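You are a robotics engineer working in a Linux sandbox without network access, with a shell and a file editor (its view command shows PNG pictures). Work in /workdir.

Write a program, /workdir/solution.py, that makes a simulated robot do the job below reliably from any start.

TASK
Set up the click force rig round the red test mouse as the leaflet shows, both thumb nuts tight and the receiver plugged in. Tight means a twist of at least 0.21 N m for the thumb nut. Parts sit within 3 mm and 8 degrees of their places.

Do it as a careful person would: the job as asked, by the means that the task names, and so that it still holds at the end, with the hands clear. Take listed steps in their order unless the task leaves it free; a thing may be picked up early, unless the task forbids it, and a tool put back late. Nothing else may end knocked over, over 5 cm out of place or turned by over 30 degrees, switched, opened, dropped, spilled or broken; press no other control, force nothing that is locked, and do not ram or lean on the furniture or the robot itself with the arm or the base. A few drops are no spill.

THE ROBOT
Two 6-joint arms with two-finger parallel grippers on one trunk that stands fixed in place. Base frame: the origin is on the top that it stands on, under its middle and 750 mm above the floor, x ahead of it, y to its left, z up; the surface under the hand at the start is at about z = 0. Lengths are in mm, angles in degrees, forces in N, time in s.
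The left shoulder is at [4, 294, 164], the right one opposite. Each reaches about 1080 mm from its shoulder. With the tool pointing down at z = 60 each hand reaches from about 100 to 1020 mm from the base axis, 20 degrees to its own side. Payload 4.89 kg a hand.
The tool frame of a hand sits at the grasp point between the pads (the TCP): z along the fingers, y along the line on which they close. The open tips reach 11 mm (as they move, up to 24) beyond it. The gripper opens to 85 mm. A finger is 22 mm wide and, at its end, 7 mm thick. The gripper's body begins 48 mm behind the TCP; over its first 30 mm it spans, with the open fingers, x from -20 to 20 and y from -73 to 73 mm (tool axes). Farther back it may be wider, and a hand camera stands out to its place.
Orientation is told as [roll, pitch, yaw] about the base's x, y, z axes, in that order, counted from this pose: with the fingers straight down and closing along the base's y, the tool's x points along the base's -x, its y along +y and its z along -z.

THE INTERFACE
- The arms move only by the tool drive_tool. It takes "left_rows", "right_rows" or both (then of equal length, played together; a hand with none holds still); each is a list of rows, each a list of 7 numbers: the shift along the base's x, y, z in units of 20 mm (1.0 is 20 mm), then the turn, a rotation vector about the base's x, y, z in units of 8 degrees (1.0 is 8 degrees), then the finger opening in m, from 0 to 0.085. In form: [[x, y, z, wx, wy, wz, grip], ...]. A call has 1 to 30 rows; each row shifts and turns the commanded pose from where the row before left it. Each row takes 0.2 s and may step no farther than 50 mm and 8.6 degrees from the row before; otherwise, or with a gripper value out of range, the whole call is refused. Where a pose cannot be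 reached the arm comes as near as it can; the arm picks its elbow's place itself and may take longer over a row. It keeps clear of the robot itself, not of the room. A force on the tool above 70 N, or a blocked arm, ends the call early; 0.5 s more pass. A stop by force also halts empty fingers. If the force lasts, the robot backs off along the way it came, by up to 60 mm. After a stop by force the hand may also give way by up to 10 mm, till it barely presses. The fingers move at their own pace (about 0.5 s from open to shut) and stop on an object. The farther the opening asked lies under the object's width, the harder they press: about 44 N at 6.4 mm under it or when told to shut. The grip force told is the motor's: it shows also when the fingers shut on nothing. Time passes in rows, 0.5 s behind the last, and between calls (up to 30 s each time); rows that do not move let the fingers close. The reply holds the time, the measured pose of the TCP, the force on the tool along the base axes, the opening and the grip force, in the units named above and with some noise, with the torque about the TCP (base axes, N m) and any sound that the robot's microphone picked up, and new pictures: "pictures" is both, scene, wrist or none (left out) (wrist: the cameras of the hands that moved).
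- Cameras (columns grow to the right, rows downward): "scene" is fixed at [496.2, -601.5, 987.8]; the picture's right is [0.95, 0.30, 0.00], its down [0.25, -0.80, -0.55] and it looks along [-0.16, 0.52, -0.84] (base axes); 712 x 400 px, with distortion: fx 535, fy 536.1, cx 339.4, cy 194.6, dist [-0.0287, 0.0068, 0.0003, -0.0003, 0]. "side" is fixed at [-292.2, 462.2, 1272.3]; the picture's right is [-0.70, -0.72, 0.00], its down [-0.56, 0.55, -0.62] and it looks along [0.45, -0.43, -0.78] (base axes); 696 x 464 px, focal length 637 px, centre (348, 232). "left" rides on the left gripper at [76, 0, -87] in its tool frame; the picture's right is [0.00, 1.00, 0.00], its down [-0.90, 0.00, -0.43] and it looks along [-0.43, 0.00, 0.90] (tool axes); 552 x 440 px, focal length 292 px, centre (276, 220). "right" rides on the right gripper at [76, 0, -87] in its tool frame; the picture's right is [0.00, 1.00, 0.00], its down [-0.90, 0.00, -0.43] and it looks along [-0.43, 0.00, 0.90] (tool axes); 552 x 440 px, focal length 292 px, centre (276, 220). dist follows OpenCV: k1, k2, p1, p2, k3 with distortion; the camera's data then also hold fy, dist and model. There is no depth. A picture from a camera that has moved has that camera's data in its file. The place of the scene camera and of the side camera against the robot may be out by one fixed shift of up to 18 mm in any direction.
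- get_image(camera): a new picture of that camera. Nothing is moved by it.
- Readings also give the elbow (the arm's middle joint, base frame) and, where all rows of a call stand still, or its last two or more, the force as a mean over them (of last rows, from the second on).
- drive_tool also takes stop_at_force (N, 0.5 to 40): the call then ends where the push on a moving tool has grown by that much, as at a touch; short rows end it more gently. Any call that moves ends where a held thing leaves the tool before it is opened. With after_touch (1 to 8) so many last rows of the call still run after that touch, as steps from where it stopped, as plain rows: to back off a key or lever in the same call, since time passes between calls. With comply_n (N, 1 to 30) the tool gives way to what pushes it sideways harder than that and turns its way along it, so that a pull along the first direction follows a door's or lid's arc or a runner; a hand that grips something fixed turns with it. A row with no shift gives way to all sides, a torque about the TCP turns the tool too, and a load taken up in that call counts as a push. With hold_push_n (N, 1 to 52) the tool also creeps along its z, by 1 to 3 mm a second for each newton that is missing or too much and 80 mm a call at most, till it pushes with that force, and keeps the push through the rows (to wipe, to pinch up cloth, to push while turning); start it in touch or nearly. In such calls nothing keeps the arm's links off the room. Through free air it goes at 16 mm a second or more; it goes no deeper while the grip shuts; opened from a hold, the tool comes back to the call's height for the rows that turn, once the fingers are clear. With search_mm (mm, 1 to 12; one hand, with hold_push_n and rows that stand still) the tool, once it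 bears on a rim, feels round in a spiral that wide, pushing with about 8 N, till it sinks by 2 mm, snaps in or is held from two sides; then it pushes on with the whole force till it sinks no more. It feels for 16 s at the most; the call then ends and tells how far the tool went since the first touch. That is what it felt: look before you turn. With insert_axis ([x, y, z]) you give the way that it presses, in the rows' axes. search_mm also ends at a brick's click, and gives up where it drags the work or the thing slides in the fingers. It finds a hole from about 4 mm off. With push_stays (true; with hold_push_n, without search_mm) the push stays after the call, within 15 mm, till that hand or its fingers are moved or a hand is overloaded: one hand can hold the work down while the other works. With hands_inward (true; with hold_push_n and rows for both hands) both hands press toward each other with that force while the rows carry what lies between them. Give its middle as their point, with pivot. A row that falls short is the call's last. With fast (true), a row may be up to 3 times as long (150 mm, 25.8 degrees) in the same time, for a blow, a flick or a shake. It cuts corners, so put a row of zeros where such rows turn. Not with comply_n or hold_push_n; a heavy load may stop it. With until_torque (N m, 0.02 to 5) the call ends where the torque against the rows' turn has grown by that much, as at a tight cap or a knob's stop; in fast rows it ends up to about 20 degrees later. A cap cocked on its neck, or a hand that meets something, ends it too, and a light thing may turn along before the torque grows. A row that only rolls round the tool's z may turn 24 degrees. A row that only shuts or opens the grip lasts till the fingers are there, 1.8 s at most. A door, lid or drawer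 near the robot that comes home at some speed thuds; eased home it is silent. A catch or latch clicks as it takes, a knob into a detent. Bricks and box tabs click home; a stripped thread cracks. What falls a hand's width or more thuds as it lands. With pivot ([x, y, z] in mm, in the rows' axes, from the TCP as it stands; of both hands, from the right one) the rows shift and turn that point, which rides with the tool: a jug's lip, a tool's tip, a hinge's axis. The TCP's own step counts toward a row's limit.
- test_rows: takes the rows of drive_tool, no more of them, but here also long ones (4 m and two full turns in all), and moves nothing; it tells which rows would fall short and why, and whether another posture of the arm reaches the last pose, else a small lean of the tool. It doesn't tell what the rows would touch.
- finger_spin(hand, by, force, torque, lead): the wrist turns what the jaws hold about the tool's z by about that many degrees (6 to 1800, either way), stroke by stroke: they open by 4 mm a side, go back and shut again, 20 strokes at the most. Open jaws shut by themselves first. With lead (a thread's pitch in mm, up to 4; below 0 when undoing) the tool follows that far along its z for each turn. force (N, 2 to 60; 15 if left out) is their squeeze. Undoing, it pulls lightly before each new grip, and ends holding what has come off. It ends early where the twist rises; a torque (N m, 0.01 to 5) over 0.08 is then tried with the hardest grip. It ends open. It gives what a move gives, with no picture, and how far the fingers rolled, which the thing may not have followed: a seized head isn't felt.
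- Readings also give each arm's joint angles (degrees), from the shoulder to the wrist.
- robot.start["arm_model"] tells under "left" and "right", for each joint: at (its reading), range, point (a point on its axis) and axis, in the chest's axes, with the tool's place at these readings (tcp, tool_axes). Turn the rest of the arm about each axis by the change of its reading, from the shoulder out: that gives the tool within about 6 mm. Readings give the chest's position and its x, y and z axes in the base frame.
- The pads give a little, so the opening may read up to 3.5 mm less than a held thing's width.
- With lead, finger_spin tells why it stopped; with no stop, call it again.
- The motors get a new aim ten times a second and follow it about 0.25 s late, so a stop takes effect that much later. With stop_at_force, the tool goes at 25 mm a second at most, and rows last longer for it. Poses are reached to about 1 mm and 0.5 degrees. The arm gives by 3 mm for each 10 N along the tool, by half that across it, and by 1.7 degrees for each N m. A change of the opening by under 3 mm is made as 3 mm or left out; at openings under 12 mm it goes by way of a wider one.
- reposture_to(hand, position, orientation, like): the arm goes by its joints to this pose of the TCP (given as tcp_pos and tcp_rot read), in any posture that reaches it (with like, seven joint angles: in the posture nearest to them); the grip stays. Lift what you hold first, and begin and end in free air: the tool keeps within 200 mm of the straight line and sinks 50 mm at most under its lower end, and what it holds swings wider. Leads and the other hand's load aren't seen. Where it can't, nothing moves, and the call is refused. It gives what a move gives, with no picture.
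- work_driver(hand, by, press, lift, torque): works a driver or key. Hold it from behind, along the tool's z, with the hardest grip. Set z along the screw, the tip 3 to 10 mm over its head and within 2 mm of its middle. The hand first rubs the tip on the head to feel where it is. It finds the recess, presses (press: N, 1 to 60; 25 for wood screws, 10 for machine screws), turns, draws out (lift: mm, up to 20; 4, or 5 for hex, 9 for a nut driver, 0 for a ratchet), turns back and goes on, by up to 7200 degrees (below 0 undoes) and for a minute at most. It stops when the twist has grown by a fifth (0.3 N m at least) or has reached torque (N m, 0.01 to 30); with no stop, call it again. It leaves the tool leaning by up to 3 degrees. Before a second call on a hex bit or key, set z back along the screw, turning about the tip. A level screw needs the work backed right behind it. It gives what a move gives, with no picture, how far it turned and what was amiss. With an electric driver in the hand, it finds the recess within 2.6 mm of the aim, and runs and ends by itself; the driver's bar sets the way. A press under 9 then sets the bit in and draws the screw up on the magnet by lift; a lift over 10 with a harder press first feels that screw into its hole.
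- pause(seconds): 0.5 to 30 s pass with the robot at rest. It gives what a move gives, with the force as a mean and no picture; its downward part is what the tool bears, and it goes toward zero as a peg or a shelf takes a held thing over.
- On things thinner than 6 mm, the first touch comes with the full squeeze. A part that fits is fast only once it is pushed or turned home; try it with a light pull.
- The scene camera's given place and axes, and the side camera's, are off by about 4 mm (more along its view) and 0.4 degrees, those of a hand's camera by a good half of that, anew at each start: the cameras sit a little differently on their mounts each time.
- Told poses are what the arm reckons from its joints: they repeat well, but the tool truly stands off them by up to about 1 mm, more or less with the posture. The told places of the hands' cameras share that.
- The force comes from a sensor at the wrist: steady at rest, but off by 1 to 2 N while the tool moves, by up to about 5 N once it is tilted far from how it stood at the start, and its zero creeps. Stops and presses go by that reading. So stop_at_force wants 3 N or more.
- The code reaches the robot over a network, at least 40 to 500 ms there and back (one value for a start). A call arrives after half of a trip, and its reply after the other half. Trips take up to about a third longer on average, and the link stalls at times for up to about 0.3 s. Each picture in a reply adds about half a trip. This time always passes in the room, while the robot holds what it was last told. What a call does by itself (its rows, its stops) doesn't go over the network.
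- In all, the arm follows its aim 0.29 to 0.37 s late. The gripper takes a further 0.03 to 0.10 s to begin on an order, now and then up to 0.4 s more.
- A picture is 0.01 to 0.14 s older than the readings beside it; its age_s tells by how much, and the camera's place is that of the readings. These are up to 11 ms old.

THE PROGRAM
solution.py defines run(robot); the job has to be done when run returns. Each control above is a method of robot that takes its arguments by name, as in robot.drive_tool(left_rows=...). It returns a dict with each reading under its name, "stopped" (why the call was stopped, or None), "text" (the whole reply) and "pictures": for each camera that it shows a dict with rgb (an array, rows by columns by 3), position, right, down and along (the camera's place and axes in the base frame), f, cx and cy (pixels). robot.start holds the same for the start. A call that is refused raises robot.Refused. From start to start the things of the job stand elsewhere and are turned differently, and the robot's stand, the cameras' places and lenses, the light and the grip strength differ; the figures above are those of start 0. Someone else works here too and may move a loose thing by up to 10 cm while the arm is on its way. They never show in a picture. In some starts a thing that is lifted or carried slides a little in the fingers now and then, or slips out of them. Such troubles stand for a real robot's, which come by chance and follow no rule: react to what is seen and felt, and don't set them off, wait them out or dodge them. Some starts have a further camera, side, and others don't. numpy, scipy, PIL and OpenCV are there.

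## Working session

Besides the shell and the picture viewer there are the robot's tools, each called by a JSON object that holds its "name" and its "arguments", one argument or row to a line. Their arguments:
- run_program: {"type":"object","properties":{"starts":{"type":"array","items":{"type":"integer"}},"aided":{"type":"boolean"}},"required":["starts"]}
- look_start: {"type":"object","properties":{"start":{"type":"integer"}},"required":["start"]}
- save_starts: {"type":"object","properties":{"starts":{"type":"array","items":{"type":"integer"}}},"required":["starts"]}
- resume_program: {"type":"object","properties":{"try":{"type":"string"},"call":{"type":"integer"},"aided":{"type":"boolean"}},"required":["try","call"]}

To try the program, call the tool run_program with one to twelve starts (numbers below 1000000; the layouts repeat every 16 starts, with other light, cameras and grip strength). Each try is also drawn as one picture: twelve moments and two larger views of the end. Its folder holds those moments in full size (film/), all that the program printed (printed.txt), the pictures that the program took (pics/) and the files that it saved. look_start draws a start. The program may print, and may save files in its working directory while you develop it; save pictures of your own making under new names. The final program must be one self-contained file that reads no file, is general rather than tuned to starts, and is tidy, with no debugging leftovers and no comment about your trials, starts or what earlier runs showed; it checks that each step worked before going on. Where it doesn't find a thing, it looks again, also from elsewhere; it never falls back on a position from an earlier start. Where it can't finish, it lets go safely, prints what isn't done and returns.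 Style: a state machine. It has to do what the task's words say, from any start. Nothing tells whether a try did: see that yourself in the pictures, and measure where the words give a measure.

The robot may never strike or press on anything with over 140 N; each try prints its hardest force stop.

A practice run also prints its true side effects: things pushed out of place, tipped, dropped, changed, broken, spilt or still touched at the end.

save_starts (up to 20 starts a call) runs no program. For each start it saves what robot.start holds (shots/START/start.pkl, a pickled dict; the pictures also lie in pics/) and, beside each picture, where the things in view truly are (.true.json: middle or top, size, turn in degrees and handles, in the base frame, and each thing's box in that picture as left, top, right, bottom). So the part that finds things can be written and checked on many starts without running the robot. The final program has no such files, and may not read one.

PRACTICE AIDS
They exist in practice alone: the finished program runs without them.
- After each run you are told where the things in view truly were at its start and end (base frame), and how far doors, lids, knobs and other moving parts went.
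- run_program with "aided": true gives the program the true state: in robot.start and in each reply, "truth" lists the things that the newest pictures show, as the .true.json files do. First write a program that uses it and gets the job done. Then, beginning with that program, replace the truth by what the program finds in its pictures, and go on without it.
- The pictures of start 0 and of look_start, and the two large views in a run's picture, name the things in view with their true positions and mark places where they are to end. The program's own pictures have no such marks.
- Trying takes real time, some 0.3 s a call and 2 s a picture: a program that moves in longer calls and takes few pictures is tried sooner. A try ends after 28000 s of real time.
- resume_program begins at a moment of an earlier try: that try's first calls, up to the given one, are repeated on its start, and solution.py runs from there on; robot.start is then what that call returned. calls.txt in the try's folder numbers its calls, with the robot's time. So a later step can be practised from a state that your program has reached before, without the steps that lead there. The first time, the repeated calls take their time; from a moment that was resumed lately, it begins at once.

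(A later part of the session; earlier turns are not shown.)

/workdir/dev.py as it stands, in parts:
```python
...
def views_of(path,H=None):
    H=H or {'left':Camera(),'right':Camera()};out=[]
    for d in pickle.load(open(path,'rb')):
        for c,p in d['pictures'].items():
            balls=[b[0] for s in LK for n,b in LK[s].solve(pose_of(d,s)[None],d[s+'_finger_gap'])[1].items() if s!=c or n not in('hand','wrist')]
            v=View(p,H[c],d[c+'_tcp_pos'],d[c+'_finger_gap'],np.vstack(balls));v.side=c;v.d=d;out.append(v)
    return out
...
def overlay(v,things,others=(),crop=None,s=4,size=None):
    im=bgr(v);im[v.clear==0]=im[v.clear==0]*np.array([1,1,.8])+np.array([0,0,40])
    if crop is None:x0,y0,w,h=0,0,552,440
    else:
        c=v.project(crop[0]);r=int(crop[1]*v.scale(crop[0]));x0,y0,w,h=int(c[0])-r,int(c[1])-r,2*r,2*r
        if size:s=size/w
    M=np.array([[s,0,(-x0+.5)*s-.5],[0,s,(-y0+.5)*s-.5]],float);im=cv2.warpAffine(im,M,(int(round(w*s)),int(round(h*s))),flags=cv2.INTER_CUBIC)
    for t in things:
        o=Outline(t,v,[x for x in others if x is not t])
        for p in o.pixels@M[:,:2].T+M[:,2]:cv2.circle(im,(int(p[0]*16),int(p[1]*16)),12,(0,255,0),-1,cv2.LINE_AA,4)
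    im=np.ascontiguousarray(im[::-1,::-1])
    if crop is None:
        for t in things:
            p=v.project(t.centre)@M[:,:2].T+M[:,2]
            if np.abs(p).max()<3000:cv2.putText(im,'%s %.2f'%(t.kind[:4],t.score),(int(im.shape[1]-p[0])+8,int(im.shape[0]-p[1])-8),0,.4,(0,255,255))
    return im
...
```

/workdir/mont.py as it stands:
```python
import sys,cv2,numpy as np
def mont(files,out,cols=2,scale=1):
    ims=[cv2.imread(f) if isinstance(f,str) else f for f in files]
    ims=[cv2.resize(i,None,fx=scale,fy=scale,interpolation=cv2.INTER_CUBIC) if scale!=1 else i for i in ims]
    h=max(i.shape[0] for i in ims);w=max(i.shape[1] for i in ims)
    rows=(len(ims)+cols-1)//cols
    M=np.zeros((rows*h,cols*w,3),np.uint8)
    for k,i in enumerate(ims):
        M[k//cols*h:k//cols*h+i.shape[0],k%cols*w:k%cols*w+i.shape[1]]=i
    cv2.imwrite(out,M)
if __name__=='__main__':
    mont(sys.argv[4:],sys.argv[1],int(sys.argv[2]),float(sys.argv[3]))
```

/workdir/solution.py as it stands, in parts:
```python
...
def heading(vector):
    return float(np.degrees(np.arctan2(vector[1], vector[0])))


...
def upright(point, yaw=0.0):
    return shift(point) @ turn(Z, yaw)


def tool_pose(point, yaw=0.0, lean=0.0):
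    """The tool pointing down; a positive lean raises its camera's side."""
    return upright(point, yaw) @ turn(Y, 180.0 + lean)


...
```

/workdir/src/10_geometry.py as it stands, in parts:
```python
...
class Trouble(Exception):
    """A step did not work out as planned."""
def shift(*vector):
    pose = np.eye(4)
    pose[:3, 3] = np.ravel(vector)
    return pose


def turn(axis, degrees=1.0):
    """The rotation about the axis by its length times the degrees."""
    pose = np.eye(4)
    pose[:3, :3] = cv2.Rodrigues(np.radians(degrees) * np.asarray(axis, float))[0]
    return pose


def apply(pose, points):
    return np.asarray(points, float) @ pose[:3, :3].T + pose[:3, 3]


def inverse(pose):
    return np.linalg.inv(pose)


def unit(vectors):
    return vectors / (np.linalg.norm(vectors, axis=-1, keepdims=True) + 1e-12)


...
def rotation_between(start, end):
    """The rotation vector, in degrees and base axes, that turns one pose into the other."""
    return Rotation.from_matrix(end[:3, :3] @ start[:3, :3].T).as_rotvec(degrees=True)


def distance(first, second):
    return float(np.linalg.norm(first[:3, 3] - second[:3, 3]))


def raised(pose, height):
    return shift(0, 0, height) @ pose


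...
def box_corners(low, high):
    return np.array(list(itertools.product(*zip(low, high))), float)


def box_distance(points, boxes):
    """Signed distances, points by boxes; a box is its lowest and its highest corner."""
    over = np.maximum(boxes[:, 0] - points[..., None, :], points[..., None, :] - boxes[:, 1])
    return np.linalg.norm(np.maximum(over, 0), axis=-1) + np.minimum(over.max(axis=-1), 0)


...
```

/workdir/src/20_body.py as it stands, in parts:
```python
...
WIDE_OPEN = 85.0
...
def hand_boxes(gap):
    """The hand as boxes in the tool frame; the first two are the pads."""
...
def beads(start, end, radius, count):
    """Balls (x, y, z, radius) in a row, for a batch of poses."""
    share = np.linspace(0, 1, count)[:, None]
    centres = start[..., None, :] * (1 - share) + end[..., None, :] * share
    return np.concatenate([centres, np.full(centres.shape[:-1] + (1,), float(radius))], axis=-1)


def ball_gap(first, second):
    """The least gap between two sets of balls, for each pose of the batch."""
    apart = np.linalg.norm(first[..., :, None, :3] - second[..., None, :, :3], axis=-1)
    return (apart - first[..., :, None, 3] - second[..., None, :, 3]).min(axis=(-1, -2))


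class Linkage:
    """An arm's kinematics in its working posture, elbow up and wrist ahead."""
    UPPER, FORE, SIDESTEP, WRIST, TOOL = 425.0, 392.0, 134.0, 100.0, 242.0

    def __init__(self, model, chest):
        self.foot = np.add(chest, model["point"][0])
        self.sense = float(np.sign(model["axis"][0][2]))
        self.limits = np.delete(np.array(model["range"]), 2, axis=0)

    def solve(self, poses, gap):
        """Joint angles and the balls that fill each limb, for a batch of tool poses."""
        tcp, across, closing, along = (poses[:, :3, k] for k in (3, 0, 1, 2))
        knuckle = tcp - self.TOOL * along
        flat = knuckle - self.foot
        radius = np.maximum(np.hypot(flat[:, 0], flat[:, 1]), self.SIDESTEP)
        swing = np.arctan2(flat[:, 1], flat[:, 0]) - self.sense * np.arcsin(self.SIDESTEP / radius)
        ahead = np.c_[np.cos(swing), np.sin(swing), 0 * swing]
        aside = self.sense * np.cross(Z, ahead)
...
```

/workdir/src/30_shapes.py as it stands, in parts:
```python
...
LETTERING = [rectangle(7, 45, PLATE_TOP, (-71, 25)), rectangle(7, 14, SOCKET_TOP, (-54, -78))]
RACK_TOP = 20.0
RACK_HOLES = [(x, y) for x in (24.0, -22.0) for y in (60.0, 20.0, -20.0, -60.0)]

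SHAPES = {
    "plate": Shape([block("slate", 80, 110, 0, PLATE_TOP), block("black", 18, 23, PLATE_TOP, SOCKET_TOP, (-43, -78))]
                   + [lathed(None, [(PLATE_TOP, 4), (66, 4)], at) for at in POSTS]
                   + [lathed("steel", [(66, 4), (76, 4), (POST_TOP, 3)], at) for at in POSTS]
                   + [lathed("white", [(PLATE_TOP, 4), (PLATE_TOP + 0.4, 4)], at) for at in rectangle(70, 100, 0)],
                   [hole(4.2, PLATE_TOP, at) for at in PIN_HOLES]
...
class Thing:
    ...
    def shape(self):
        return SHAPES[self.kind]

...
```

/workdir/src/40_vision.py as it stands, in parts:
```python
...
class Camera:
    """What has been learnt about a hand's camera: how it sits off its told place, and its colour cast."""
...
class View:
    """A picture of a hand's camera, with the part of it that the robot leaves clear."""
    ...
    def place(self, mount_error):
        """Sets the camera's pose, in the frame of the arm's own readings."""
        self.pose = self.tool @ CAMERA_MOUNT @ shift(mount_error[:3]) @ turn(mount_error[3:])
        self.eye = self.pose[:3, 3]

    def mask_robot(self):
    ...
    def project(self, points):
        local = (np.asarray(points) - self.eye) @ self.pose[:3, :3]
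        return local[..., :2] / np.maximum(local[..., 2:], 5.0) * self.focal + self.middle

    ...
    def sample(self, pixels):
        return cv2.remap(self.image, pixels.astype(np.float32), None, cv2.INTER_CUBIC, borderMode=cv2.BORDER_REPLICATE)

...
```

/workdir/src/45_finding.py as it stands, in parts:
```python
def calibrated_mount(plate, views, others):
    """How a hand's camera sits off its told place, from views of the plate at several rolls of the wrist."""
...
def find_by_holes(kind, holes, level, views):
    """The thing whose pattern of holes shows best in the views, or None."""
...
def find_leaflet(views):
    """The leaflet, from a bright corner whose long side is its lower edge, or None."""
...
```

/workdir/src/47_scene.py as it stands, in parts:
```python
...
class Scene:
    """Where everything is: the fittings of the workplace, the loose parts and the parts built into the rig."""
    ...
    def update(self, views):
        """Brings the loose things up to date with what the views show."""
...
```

```bash
cd /workdir && cat > src/50_hand.py <<'E'
# ---------------------------------------------------------------------------- one hand

class Hand:
    """Drives one arm, and keeps its commanded pose (aim), its latest readings and what it holds (load, grip)."""

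    def __init__(self, robot, side):
        self.robot, self.side, self.other = robot, side, None
        self.linkage = Linkage(robot.start["arm_model"][side], robot.start["chest position"])
        self.camera = Camera()
        self.load, self.grip = None, None
        self.read(robot.start)
        self.aim, self.opening = self.pose, WIDE_OPEN

    def read(self, reply):
        self.reply = reply
        self.pose = shift(reply[self.side + "_tcp_pos"])
        told = Rotation.from_euler("xyz", reply[self.side + "_tcp_rot"], degrees=True)
        self.pose[:3, :3] = told.as_matrix() @ np.diag([-1.0, 1.0, -1.0])
        self.gap = float(np.clip(reply[self.side + "_finger_gap"], 0, WIDE_OPEN))
        self.force = np.array(reply.get(self.side + "_mean force", reply[self.side + "_force"]), float)
        self.torque = np.array(reply[self.side + "_torque"], float)
        if self.load:
            self.load.pose = self.pose @ self.grip

    def balls(self, pose=None, limbs=("shoulder", "upper", "fore", "wrist", "hand")):
        solved = self.linkage.solve((self.pose if pose is None else pose)[None], self.gap)[1]
        return np.vstack([solved[limb][0] for limb in limbs])

    def line(self, start, end, step=30.0):
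        """Poses one row apart, rolling the way round that the last joint allows."""
        tilt = np.cross(start[:3, 2], end[:3, 2])
        tilt = unit(tilt) * np.degrees(np.arctan2(np.linalg.norm(tilt), start[:3, 2] @ end[:3, 2]))
        roll = rotation_between(turn(tilt) @ start, end) @ end[:3, 2]

        def spaced(roll):
            count = int(np.ceil(max(distance(start, end) / step, np.hypot(np.linalg.norm(tilt), roll) / 8.3, 1)))
            poses = np.array([turn(tilt, k / count) @ start @ turn(Z, roll * k / count) for k in range(count + 1)])
            poses[:, :3, 3] = np.linspace(start[:3, 3], end[:3, 3], count + 1)
            return poses

        poses = spaced(roll)
        last_joint = np.unwrap(self.linkage.solve(poses, 0)[0][:, 5], period=360)
        surplus = 360 * np.round(last_joint[-1] / 360)
        return list((spaced(roll - self.linkage.sense * surplus) if surplus else poses)[1:])

    def rows(self, poses):
        return {self.side + "_rows": [[*((end[:3, 3] - start[:3, 3]) / 20).tolist(),
                                       *(rotation_between(start, end) / 8).tolist(), self.opening / 1000]
                                      for start, end in zip([self.aim, *poses], poses)]}

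    def drive(self, poses, look=False, **options):
        """Plays the poses as rows; returns False where the arm ended before the last."""
        for first in range(0, len(poses), 30):
            batch = poses[first:first + 30]
            if look and first + 30 >= len(poses):
                options["pictures"] = "wrist"
            self.read(self.robot.drive_tool(**self.rows(batch), **options))
            if self.reply["stopped"] or "out of reach" in self.reply["text"]:
                self.aim = self.pose
                return False
            self.aim = batch[-1]
        return True

    def follow(self, poses):
        if not self.drive(poses):
            raise Trouble(f"the {self.side} arm stopped on its way: {self.reply['stopped'] or 'out of reach'}")

    def move(self, pose, step=30.0):
        self.follow(self.line(self.aim, pose, step))

    def feel(self, pose, force, step=1.5):
        """Creeps toward the pose; returns whether something stopped the hand."""
        return not self.drive(self.line(self.aim, pose, step), stop_at_force=force)

    def set_fingers(self, opening):
        self.opening = float(np.clip(opening, 0, WIDE_OPEN))
        self.drive([self.aim] * 2)

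    def look(self):
        picture = self.robot.get_image(camera=self.side)["pictures"][self.side]
        balls = np.vstack([self.balls(limbs=("shoulder", "upper", "fore")), self.other.balls(), MAST_POLE])
        view = View(picture, self.camera, self.pose[:3, 3], self.gap, balls)
        if self.load:
            self.load.pose = view.tool @ self.grip
        return view


# ---------------------------------------------------------------------------- keeping clear

def least_distance(points, poses, boxes, limit):
    """For each pose, how near the points come to the boxes that it carries, up to the limit."""
    least = np.full(len(poses), float(limit))
    low, high = boxes[:, 0].min(0) - limit, boxes[:, 1].max(0) + limit
    corners = np.einsum("nij,cj->nci", poses[:, :3, :3], box_corners(low, high)) + poses[:, None, :3, 3]
    points = points[((points > corners.min((0, 1))) & (points < corners.max((0, 1)))).all(1)]
    for index, pose in enumerate(poses):
        local = (points - pose[:3, 3]) @ pose[:3, :3]
        local = local[((local > low) & (local < high)).all(1)]
        if len(local):
            least[index] = min(limit, box_distance(local, boxes).min())
    return least


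def lowest(poses, boxes):
    """For each pose, the height of the lowest corner of the boxes that it carries."""
    reach = np.minimum(poses[:, None, 2, :3] * boxes[:, 0], poses[:, None, 2, :3] * boxes[:, 1])
    return poses[:, 2, 3] + reach.sum(axis=2).min(axis=1)


class Space:
    """Tells how much room an arm has among the things of the scene, and finds ways through it."""
    BERTH, CRUISE = 14.0, 52.0

    def __init__(self, scene):
        self.scene = scene

    def skin(self, leave_out=()):
        return np.vstack([apply(thing.pose, thing.shape.skin) for thing in self.scene.things if thing not in leave_out])

    def arm_room(self, hand, poses, gap):
        """For each pose, the room that is to spare between the arm and its limits, itself and the tall fittings."""
        joints, limbs = hand.linkage.solve(poses, gap)
        low, high = hand.linkage.limits.T
        body, tip = (np.concatenate([limbs[name] for name in names], axis=1)
                     for names in (("shoulder", "upper"), ("wrist", "hand")))
        arm = np.concatenate([limbs[name] for name in ("upper", "fore", "wrist")], axis=1)
        room = [4 * np.minimum(joints - low - 6, high - joints - 6).min(axis=1), 4 * (joints[:, 2] - 22),
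                4 * (68 - np.abs(joints[:, 4] - 90)), ball_gap(tip, body) - 43, ball_gap(limbs["hand"], limbs["fore"]) - 10,
                ball_gap(np.concatenate([arm, tip], axis=1), MAST_POLE) - 22, (arm[..., 2] - arm[..., 3]).min(axis=1) - 60]
        tall = self.skin()
        nearest = cKDTree(tall[tall[:, 2] > 45]).query(arm[..., :3], distance_upper_bound=130)[0]
        room.append((nearest - arm[..., 3]).min(axis=1) - 12)
        if "leaflet" in self.scene.fittings:
            behind = apply(inverse(self.scene.fittings["leaflet"].pose), tip[..., :3])[..., 0] + tip[..., 3]
            room.append(BENCH_DEPTH - behind.max(axis=1))
        return np.min(room, axis=0)

    def travel_room(self, hand, poses):
        """The room to spare for moving at speed: well off all things, and higher than any loose part stands."""
        poses, skin = np.array(poses), self.skin()
        boxes = np.vstack([hand_boxes(gap) for gap in {hand.gap, hand.gap if hand.load else hand.opening}])
        balls = np.concatenate(list(hand.linkage.solve(poses, hand.gap)[1].values()), axis=1)
        room = [self.arm_room(hand, poses, hand.gap), ball_gap(balls, hand.other.balls()) - 35]
        for carrier, carried in [(poses, boxes)] + ([(poses @ hand.grip, hand.load.shape.boxes)] if hand.load else []):
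            room += [least_distance(skin, carrier, carried, self.BERTH) - self.BERTH, lowest(carrier, carried) - self.CRUISE]
        return np.array(room)

    def route(self, hand, goal):
        """The rows of a low and short way to the goal that nowhere has less room than its ends, or None."""
        start, foot = hand.aim, hand.linkage.foot
        needed = np.minimum(self.travel_room(hand, [start, goal]).min(axis=1, keepdims=True), 0) - 1.0
        direct = hand.line(start, goal)
        outward = unit((start[:3, 3] + goal[:3, 3] - 2 * foot) * (1, 1, 0))
        middle = shift((start[:3, 3] + goal[:3, 3]) / 2 - direct[len(direct) // 2][:3, 3]) @ direct[len(direct) // 2]
        hub = np.array([300.0, 0.2 * foot[1], 0.0])
        detours = [[]] + [[shift(outward * bulge) @ middle] for bulge in (70, 150, -70, 240, -150)]
        detours += [[shift(spot - pose[:3, 3]) @ pose for pose in (start, goal)]
                    for spot in (start[:3, 3], goal[:3, 3], middle[:3, 3] + 100 * outward, hub)]
        floor = max(start[2, 3], goal[2, 3])
        ways = sorted(itertools.product((0, 20, 40, 65, 100, 150, 210, 280), enumerate(detours)),
                      key=lambda way: way[0] + 50 * min(way[1][0], 1) + 5 * way[1][0])
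        stops = [[start, goal]] + [[start, *(raised(pose, floor + lift - pose[2, 3]) for pose in (start, *detour, goal)), goal]
                                   for lift, (_, detour) in ways if floor + lift < 430]
        for way in stops:
            poses = [pose for first, second in zip(way, way[1:]) if not np.allclose(first, second, atol=1e-3)
                     for pose in hand.line(first, second)] or [goal]
            if (self.arm_room(hand, np.array(poses), hand.gap) >= needed[0]).all() \
                    and (self.travel_room(hand, poses) >= needed).all():
                return poses
        return None


E
python - <<'E'
s=open('/workdir/src/20_body.py').read()
s=s.replace('''class Linkage:''','''MAST_POLE = beads(np.array([-15.0, 0.0, 110.0]), np.array([-140.0, 0.0, 760.0]), 24, 22)


class Linkage:''')
open('/workdir/src/20_body.py','w').write(s)
s=open('/workdir/src/30_shapes.py').read()
s=s.replace('RACK_TOP = 20.0\n','BENCH_DEPTH = 205.0  # how far the bench is free behind the leaflet\'s lower edge\nRACK_TOP = 20.0\n')
open('/workdir/src/30_shapes.py','w').write(s)
E
cat > m1.py <<'E'
exec(open('dev.py').read())
print({k:len(s.skin) for k,s in SHAPES.items()})
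ims=[]
for s in (16,19,22,26,27,28):
    H={k:Camera(np.load(f'runs/006_start{s}/k{k}.npy')) for k in ('left','right')}
    A=views_of(f'runs/006_start{s}/log.pkl',H)
    for v,y in ((A[4],260),(A[12],-260)):
        xs=np.arange(560,860.);P=np.c_[xs,0*xs+y,0*xs];c=v.sample(v.project(P)[None])[0].mean(1);print(s,xs[c.argmin()],c.min().round())
E
python m1.py
```

```text
{'plate': 7126, 'rack': 2133, 'holder': 1549, 'leaflet': 5967, 'mast': 3027, 'pin': 676, 'spacer': 618, 'nut': 1200, 'bush': 678, 'weight': 750, 'plunger': 954, 'bridge': 927, 'receiver': 1392, 'mouse': 1945}
16 740.0 44.0
16 583.0 62.0
19 687.0 48.0
19 692.0 57.0
22 637.0 37.0
22 637.0 56.0
26 737.0 34.0
26 737.0 60.0
27 688.0 40.0
27 685.0 50.0
28 736.0 45.0
28 736.0 57.0
```

```bash
cd /workdir && df -h . | tail -1 && cat > src/70_job.py <<'E'
# ---------------------------------------------------------------------------- the job

class Job:
    """A state machine: each state is a method that returns the next state."""

    def __init__(self, robot):
        self.robot, self.scene = robot, Scene()
        self.space = Space(self.scene)
        self.hands = [Hand(robot, side) for side in ("left", "right")]
        self.hands[0].other, self.hands[1].other = self.hands[::-1]

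    def go(self, hand, goal):
        """Moves the hand along a clear way; returns False where there is none."""
        poses = self.space.route(hand, goal)
        if poses:
            hand.follow(poses)
        return bool(poses)

    def look_from(self, hand, poses):
        return [hand.look() for pose in poses if self.go(hand, pose)]

    def rest(self, hand):
        return self.go(hand, parking_poses(hand)[0])

    def calibrate(self, hand):
        plate = self.scene.fittings["plate"]
        views = self.look_from(hand, [tool_pose(apply(plate.pose @ turn(Z, yaw), (40, 0, height)), yaw)
                                      for yaw, height in ((-140, 150), (-50, 120), (40, 150), (130, 120))])
        hand.camera.mount_error, pose, misfit = calibrated_mount(plate, views, [])
        plate.pose = upright(pose[:3, 3], heading(pose[:3, 0]))
        print(hand.side, len(views), hand.camera.mount_error, pose[:3, 3], misfit)
        return views

    def survey(self):
        for hand in self.hands:
            hand.move(raised(hand.aim, max(340 - hand.aim[2, 3], 0)))
        for hand in self.hands * 2:
            self.rest(hand)
        views = {}
        for hand in self.hands:
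            self.rest(hand.other)
            views[hand] = self.look_from(hand, lookouts(hand))
        fittings, both = self.scene.fittings, sum(views.values(), [])
        fittings["plate"] = find_by_holes("plate", PIN_HOLES, PLATE_TOP, both)
        fittings["leaflet"] = find_leaflet(both)
        for hand in self.hands[::-1]:
            self.rest(hand.other)
            views[hand] += self.calibrate(hand)
            corner = apply(fittings["leaflet"].pose, (50, -280 * hand.linkage.sense, 240))
            views[hand] += self.look_from(hand, [tool_pose(corner, 0, 10)])
            for view in views[hand]:
                view.place(hand.camera.mount_error)
                view.mask_robot()
        both = sum(views.values(), [])
        fittings["leaflet"] = find_leaflet(both)
        fittings["rack"] = find_by_holes("rack", RACK_HOLES, RACK_TOP, both)
        self.scene.update(both)


E
cat > src/60_planning.py <<'E'
# ---------------------------------------------------------------------------- planning

def lookouts(hand):
    """Poses from which the hand's camera overlooks its half of the bench."""
    side = -hand.linkage.sense
    return [tool_pose((x, side * y, 260), side * yaw, 10)
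            for x, y, yaw in ((330, 470, 90), (330, 260, 90), (150, 110, 0), (340, 40, 0))]


def parking_poses(hand):
    """Poses in which an idle arm is out of the other's way, the usual one first."""
    side = -hand.linkage.sense
    return [shift(hand.linkage.foot * (1, 1, 0)) @ turn(Z, side * swing) @ tool_pose((out, -side * 134, height))
            for swing, out, height in ((50, 350, 340), (25, 420, 400), (0, 460, 420), (75, 350, 340), (-20, 460, 420))]


E
cat > xrec.py <<'E'

import pickle,time,traceback
np.set_printoptions(suppress=True,linewidth=200,precision=2)
LOG=[]
class Rec:
    def __init__(s,r):
        s.r=r;s.start=r.start;s.Refused=r.Refused;s.n=0;s.pics=0;s.keep('start',{},r.start)
    def keep(s,name,kw,d):
        e=dict(d);e['pictures']={c:{k:v for k,v in p.items() if k!='rgb'} for c,p in d.get('pictures',{}).items()};LOG.append((name,kw,e))
    def __getattr__(s,name):
        def call(**kw):
            d=getattr(s.r,name)(**kw);s.n+=1;s.keep(name,kw,d);return d
        return call
def dump(job):
    return dict(fittings=[(t.kind,t.pose.copy(),t.score) for t in job.scene.fittings.values() if t],loose=[(t.kind,t.pose.copy(),t.score) for t in job.scene.loose],built=[(t.kind,t.pose.copy(),t.score) for t in job.scene.built],
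                cams={h.side:(h.camera.mount_error,list(h.camera.offsets[:12]),list(h.camera.tints)) for h in job.hands},hands={h.side:(h.aim,h.pose,h.gap,h.load and h.load.kind,h.grip) for h in job.hands})
E
cat > x2.py <<'E'
def run(robot):
    job=Job(Rec(robot))
    try:
        t=time.time();job.survey();print(time.time()-t,time.process_time())
        print(' '.join(f'{t.kind[:4]}{t.score:.2f}' for t in sorted(job.scene.things,key=lambda t:t.kind)))
    except Exception:traceback.print_exc()
    pickle.dump(dump(job),open('scene.pkl','wb'));pickle.dump(LOG,open('log.pkl','wb'))
E
cat src/*.py xrec.py x2.py > solution.py; python -c "import solution"
```

```text
/dev/vda        252G  1.7G   80G   3% /
```

{"name": "run_program", "arguments": {
  "starts": [0,1],
  "aided": true
}}

```text
start 0: the program ran to its end; ended at 91 s after 43 calls; force stops 0; side effects: none; picture: runs/007_start0/film.png
truly, at the start (base frame, mm): locating pin middle [358.0, 187.0, 14.0], turned -51.0 degrees; locating pin middle [360.0, 269.0, 14.0], turned 97.0 degrees; locating pin middle [357.0, 119.0, 14.0], turned -136.0 degrees; locating pin middle [231.0, -180.0, 14.0], turned -77.0 degrees; red test mouse middle [416.0, 35.0, 16.0], turned -90.0 degrees; guide bridge middle [409.0, -414.0, 6.0], turned -148.0 degrees; spacer middle [108.0, 45.0, 20.0], turned 165.0 degrees; guide bush middle [342.0, 316.0, 10.0], turned -45.0 degrees; plunger middle [135.0, -60.0, 8.0], turned 147.0 degrees; ring weight middle [169.0, -155.0, 9.0], turned 152.0 degrees; spacer middle [202.0, 45.0, 20.0], turned 65.0 degrees; guide bush middle [233.0, -100.0, 10.0], turned -131.0 degrees; plunger middle [360.0, -282.0, 8.0], turned 119.0 degrees; ring weight middle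 [283.0, -317.0, 9.0], turned -82.0 degrees; red receiver middle [260.0, -238.0, 26.0], turned -89.0 degrees; thumb nut middle [244.0, -46.0, 8.0], turned 11.0 degrees
truly, at the end (base frame, mm): locating pin middle [358.0, 187.0, 14.0], turned -51.0 degrees; locating pin middle [360.0, 269.0, 14.0], turned 97.0 degrees; locating pin middle [357.0, 119.0, 14.0], turned -136.0 degrees; locating pin middle [231.0, -180.0, 14.0], turned -77.0 degrees; red test mouse middle [416.0, 35.0, 16.0], turned -90.0 degrees; guide bridge middle [409.0, -414.0, 6.0], turned -148.0 degrees; spacer middle [108.0, 45.0, 20.0], turned 165.0 degrees; guide bush middle [342.0, 316.0, 10.0], turned -45.0 degrees; plunger middle [135.0, -60.0, 8.0], turned 147.0 degrees; ring weight middle [169.0, -155.0, 9.0], turned 152.0 degrees; spacer middle [202.0, 45.0, 20.0], turned 65.0 degrees; guide bush middle [233.0, -100.0, 10.0], turned -131.0 degrees; plunger middle [360.0, -282.0, 8.0], turned 119.0 degrees; ring weight middle [283.0, -317.0, 9.0], turned -82.0 degrees; red receiver middle [260.0, -238.0, 26.0], turned -89.0 degrees; thumb nut middle [244.0, -46.0, 8.0], turned 11.0 degrees
right 4 [ 0.63 -1.    2.3   0.04  0.06  0.01] [ 360.21 -130.08    0.  ] 0.13832918769691627
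Traceback (most recent call last):
  File "solution.py", line 1114, in run
    t=time.time();job.survey();print(time.time()-t,time.process_time())
                  ~~~~~~~~~~^^
  File "solution.py", line 1083, in survey
    views[hand] += self.calibrate(hand)
                   ~~~~~~~~~~~~~~^^^^^^
  File "solution.py", line 1062, in calibrate
    views = self.look_from(hand, [tool_pose(apply(plate.pose @ turn(Z, yaw), (40, 0, height)), yaw)
  File "solution.py", line 1055, in look_from
    return [hand.look() for pose in poses if self.go(hand, pose)]
                                             ~~~~~~~^^^^^^^^^^^^
  File "solution.py", line 1051, in go
    hand.follow(poses)
    ~~~~~~~~~~~^^^^^^^
  File "solution.py", line 913, in follow
    raise Trouble(f"the {self.side} arm stopped on its way: {self.reply['stopped'] or 'out of reach'}")
<run_path>.Trouble: the left arm stopped on its way: out of reach

start 1: the program ran to its end; ended at 78 s after 46 calls; force stops 0; side effects: none; picture: runs/007_start1/film.png
truly, at the start (base frame, mm): locating pin middle [542.0, 189.0, 14.0], turned 64.0 degrees; locating pin middle [488.0, 369.0, 14.0], turned 83.0 degrees; locating pin middle [349.0, 163.0, 14.0], turned -44.0 degrees; locating pin middle [481.0, 8.0, 14.0], turned -85.0 degrees; red test mouse middle [401.0, 69.0, 16.0], turned -68.0 degrees; guide bridge middle [167.0, -419.0, 6.0], turned -70.0 degrees; spacer middle [599.0, 223.0, 20.0], turned 47.0 degrees; guide bush middle [323.0, 331.0, 10.0], turned 91.0 degrees; plunger middle [191.0, 231.0, 8.0], turned -74.0 degrees; ring weight middle [284.0, -414.0, 9.0], turned -106.0 degrees; spacer middle [290.0, 285.0, 20.0], turned -98.0 degrees; guide bush middle [227.0,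 -22.0, 10.0], turned 123.0 degrees; plunger middle [157.0, -41.0, 8.0], turned -177.0 degrees; ring weight middle [185.0, -221.0, 9.0], turned -4.0 degrees; red receiver middle [292.0, -229.0, 26.0], turned -72.0 degrees; thumb nut middle [386.0, -314.0, 8.0], turned 83.0 degrees
truly, at the end (base frame, mm): locating pin middle [542.0, 189.0, 14.0], turned 64.0 degrees; locating pin middle [488.0, 369.0, 14.0], turned 83.0 degrees; locating pin middle [349.0, 163.0, 14.0], turned -44.0 degrees; locating pin middle [481.0, 8.0, 14.0], turned -85.0 degrees; red test mouse middle [401.0, 69.0, 16.0], turned -68.0 degrees; guide bridge middle [167.0, -419.0, 6.0], turned -70.0 degrees; spacer middle [599.0, 223.0, 20.0], turned 47.0 degrees; guide bush middle [323.0, 331.0, 10.0], turned 91.0 degrees; plunger middle [191.0, 231.0, 8.0], turned -74.0 degrees; ring weight middle [284.0, -414.0, 9.0], turned -106.0 degrees; spacer middle [290.0, 285.0, 20.0], turned -98.0 degrees; guide bush middle [227.0, -22.0, 10.0], turned 123.0 degrees; plunger middle [157.0, -41.0, 8.0], turned -177.0 degrees; ring weight middle [185.0, -221.0, 9.0], turned -4.0 degrees; red receiver middle [292.0, -229.0, 26.0], turned -72.0 degrees; thumb nut middle [386.0, -314.0, 8.0], turned 83.0 degrees
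right 4 [ 2.06 -0.71 -2.3   0.06 -0.17  0.01] [360.03 -80.36   0.  ] 0.1383969002389047
left 4 [ 0.71 -1.23  8.56 -0.01 -0.03  0.04] [360.12 -79.59   0.  ] 0.18031426298383327
76.64302682876587 34.518756274
brid0.78 bush0.86 bush0.79 leaf0.69 mast1.00 mous0.51 nut0.71 nut0.64 pin0.88 pin0.87 pin0.80 pin0.78 pin0.41 plat0.61 plun0.66 plun0.66 rack0.84 rece0.49 spac0.91 spac0.84 weig0.78 weig0.78
```

```bash
cd /workdir && cat >> dev.py <<'E'
def load_log(d):
    L=pickle.load(open(d+'/log.pkl','rb'));fs=collections.defaultdict(list)
    for f in sorted(glob.glob(d+'/pics/*.png'),key=lambda f:int(f.split('/')[-1].split('_')[0])):fs[f.split('_')[-1][:-4]].append(f)
    for n,kw,e in L:
        for c,p in e['pictures'].items():p['file']=fs[c].pop(0)
    return L
def with_rgb(e):
    e=dict(e);e['pictures']={c:dict(p,rgb=cv2.imread(p['file'])[:,:,::-1].copy()) for c,p in e['pictures'].items()};return e
class End(BaseException):pass
class Replay:
    class Refused(Exception):pass
    def __init__(s,d,stop=None):s.L=load_log(d);s.start=with_rgb(s.L[0][2]);s.n=0;s.stop=stop
    def __getattr__(s,name):
        def call(**kw):
            s.n+=1
            if s.n>=len(s.L) or s.L[s.n][0]!=name or s.n==s.stop:raise End(s.n)
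            return with_rgb(s.L[s.n][2])
        return call
def tail(e):return e['text'].split('chest axes')[-1].split('\n',1)[-1] if '\n' in e['text'].split('chest axes')[-1] else ''
def show_log(L,a=0,b=None):
    for i,(n,kw,e) in list(enumerate(L))[a:b]:
        side=kw.get('hand') or kw.get('camera') or ('left' if 'left_rows' in kw else 'right');r=kw.get(side+'_rows')
        print(i,n[:6],side[0],'' if r is None else (len(r),(np.sum(r,0)[:3]*20).round(1).tolist(),round(r[-1][6]*1000,1)),{k:v for k,v in kw.items() if 'rows' not in k and k not in('hand','camera')} or '',*[e.get(side+k,'') for k in ('_tcp_pos','_tcp_rot','_force','_finger_gap','_finger_force')],e.get('stopped') or '',tail(e)[:400])
E
cat > m1.py <<'E'
exec(open('dev.py').read())
L=load_log('runs/007_start0');show_log(L,-3);print(L[-1][2]['left_joint angles'],L[-1][2]['right_joint angles'])
r=Replay('runs/007_start1');job=Job(r);VS=[]
ol=Hand.look
def lk(s):v=ol(s);VS.append(v);return v
Hand.look=lk
job.survey()
mont([overlay(v,job.scene.things,job.scene.things,s=1) for v in VS[8:12:2]+VS[13:17]],'v/a.png',3)
E
python m1.py
```

```text
41 drive_ l (11, [4.9, 56.4, 30.0], 85.0)  [388.1, -103.8, 150.6] [0.0, 0.0, 39.8] [0.0, 0.2, -0.3] 85.0 0.0  
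42 get_im l         
43 drive_ l (11, [-56.4, 4.9, -30.0], 85.0)  [335.3, -99.0, 122.0] [0.0, -0.2, 126.5] [0.2, -0.1, 0.1] 85.0 0.0  
[48.9, 18.8, 0.0, 102.2, 120.8, 90.0, 175.4] [-50.4, -19.6, 0.0, 107.0, 87.3, 89.9, -0.3]
right 4 [ 2.06 -0.71 -2.3   0.06 -0.17  0.01] [360.03 -80.36   0.  ] 0.1383969002389047
left 4 [ 0.71 -1.23  8.56 -0.01 -0.03  0.04] [360.12 -79.59   0.  ] 0.18031426298383327Traceback (most recent call last):
  File "/workdir/m1.py", line 8, in <module>
    mont([overlay(v,job.scene.things,job.scene.things,s=1) for v in VS[8:12:2]+VS[13:17]],'v/a.png',3)
          ~~~~~~~^^^^^^^^^^^^^^^^^^^^^^^^^^^^^^^^^^^^^^^^^
  File "<string>", line 27, in overlay
  File "/workdir/src/40_vision.py", line 163, in __init__
    points = apply(thing.pose, np.vstack(points))
                               ~~~~~~~~~^^^^^^^^
    return _nx.concatenate(arrs, 0, dtype=dtype, casting=casting)
           ~~~~~~~~~~~~~~~^^^^^^^^^^^^^^^^^^^^^^^^^^^^^^^^^^^^^^^
ValueError: need at least one array to concatenate
```

View /workdir/v/a.png

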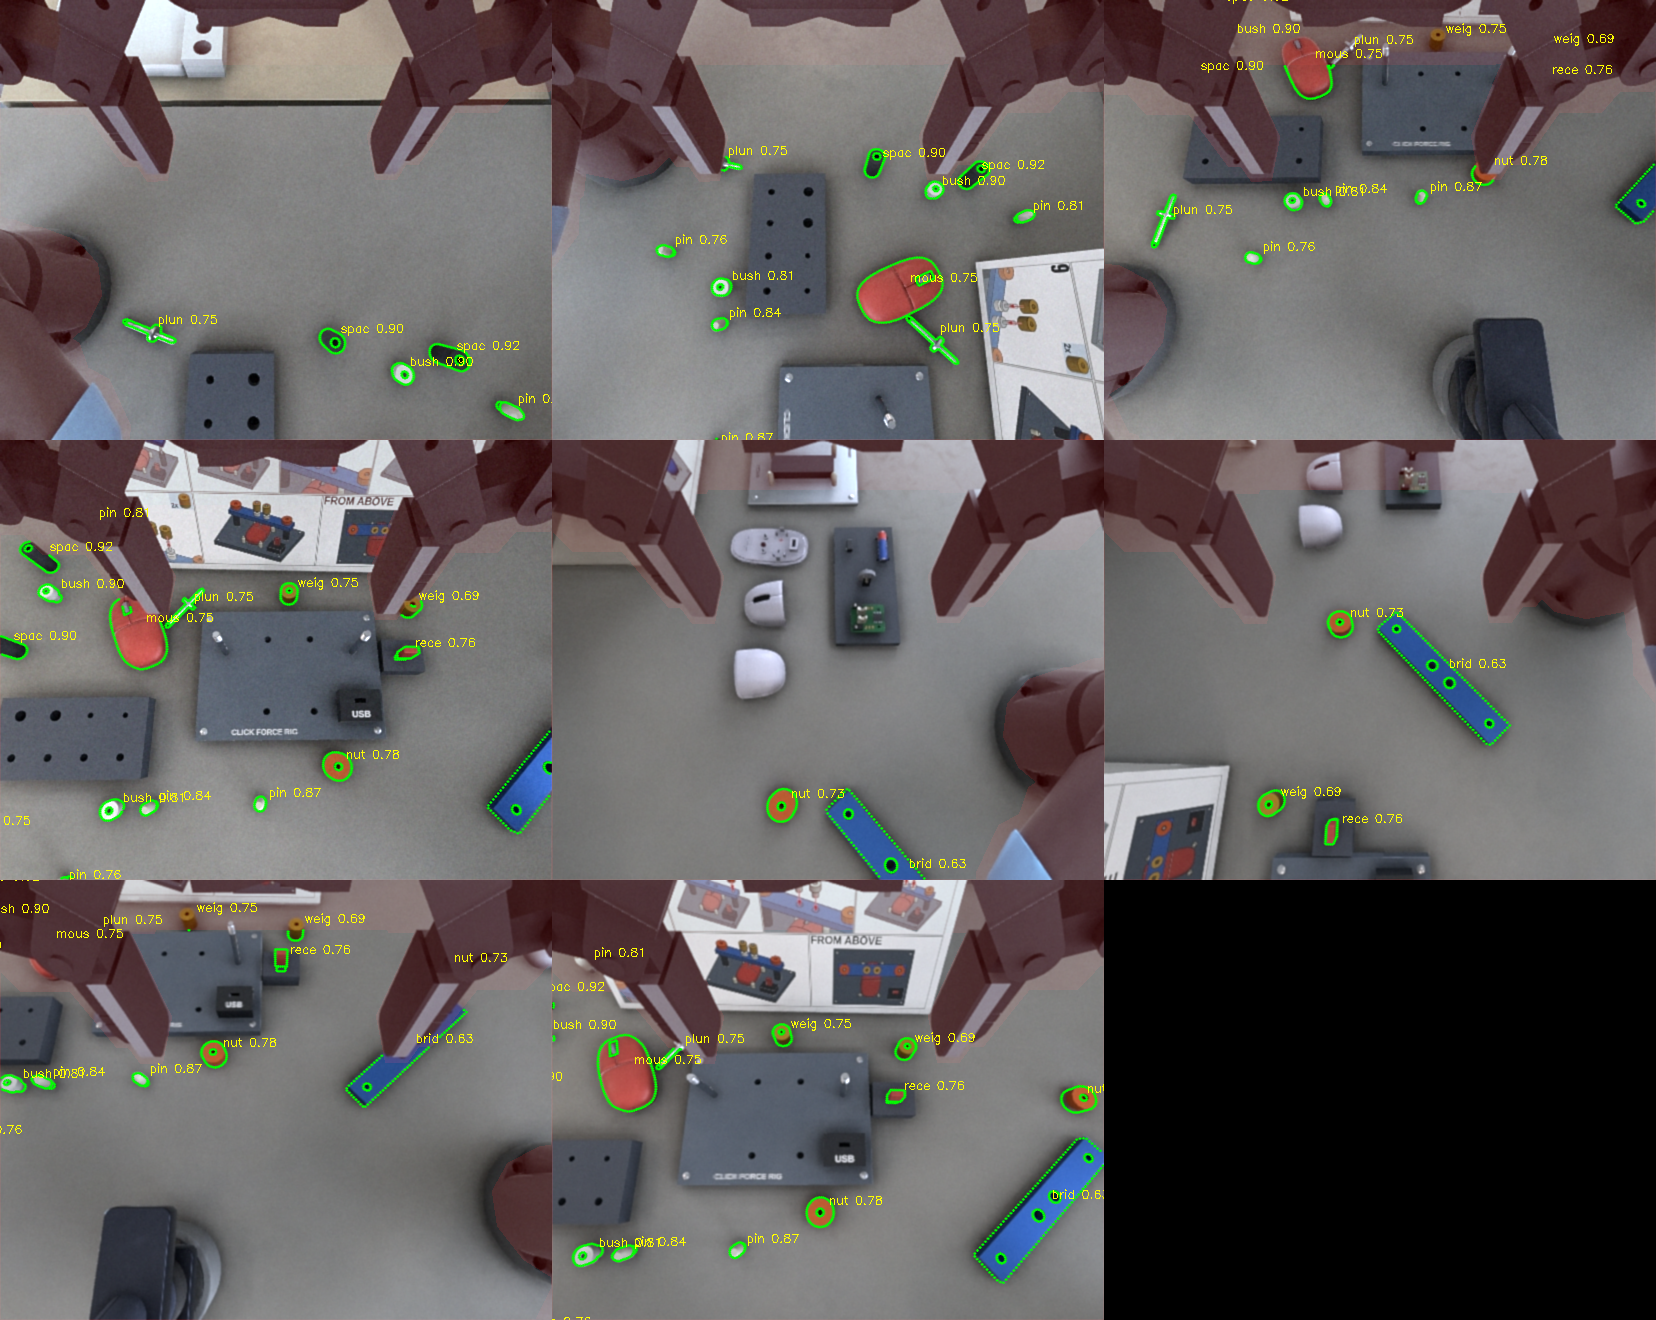

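```bash
cd /workdir && python - <<'E'
s=open('src/50_hand.py').read()
s=s.replace('''        needed = np.minimum(self.travel_room(hand, [start, goal]).min(axis=1, keepdims=True), 0) - 1.0
''','''        ends = self.travel_room(hand, [start, goal])
        if ends[:2, 1].min() < -6 or ends[2, 1] < 2 - self.BERTH:
            return None
        needed = np.minimum(ends.min(axis=1, keepdims=True), 0) - 1.0
''')
open('src/50_hand.py','w').write(s)
s=open('src/70_job.py').read()
s=s.replace('''        views = self.look_from(hand, [tool_pose(apply(plate.pose @ turn(Z, yaw), (40, 0, height)), yaw)
                                      for yaw, height in ((-140, 150), (-50, 120), (40, 150), (130, 120))])
        hand.camera.mount_error, pose, misfit = calibrated_mount(plate, views, [])
        plate.pose = upright(pose[:3, 3], heading(pose[:3, 0]))
        print(hand.side, len(views), hand.camera.mount_error, pose[:3, 3], misfit)
''','''        yaws = hand.linkage.easy_yaw(plate.centre) + np.array([-135, -45, 45, 135])
        views = self.look_from(hand, [upright(plate.pose[:3, 3], yaw) @ tool_pose((40, 0, height))
                                      for yaw, height in zip(yaws, (150, 120, 150, 120))])
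        for _ in range(2):
            hand.camera.mount_error, pose, misfit = calibrated_mount(plate, views, [])
            plate.pose = upright(pose[:3, 3], heading(pose[:3, 0]))
            for view in views:
                view.mask_robot()
            print(hand.side, len(views), hand.camera.mount_error, pose[:3, 3], round(misfit,2))
''')
open('src/70_job.py','w').write(s)
s=open('src/20_body.py').read()
s=s.replace('''    def solve(self, poses, gap):''','''    def easy_yaw(self, point):
        """The yaw of a tool pointing down at this point that leaves the last joint in the middle of its range."""
        flat = (point - self.foot)[:2]
        return heading(flat) - self.sense * np.degrees(np.arcsin(min(self.SIDESTEP / np.linalg.norm(flat), 1.0)))

    def solve(self, poses, gap):''')
open('src/20_body.py','w').write(s)
s=open('dev.py').read()
s=s.replace("    for t in things:\n        o=Outline","    for t in things:\n        if t.kind=='mast':continue\n        o=Outline")
open('dev.py','w').write(s)
E
cat src/*.py xrec.py x2.py > solution.py; python -c "import solution"; python m1.py | tail -4
```

```text
right 4 [ 2.06 -0.71 -2.3   0.06 -0.17  0.01] [360.03 -80.36   0.  ] 0.14
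right 4 [ 2.05 -0.71 -2.3   0.06 -0.17  0.01] [360.03 -80.36   0.  ] 0.14
left 4 [ 0.69 -1.23  8.57 -0.01 -0.03  0.04] [360.12 -79.59   0.  ] 0.18
left 4 [ 0.7  -1.23  8.57 -0.01 -0.03  0.04] [360.12 -79.59   0.  ] 0.18
```

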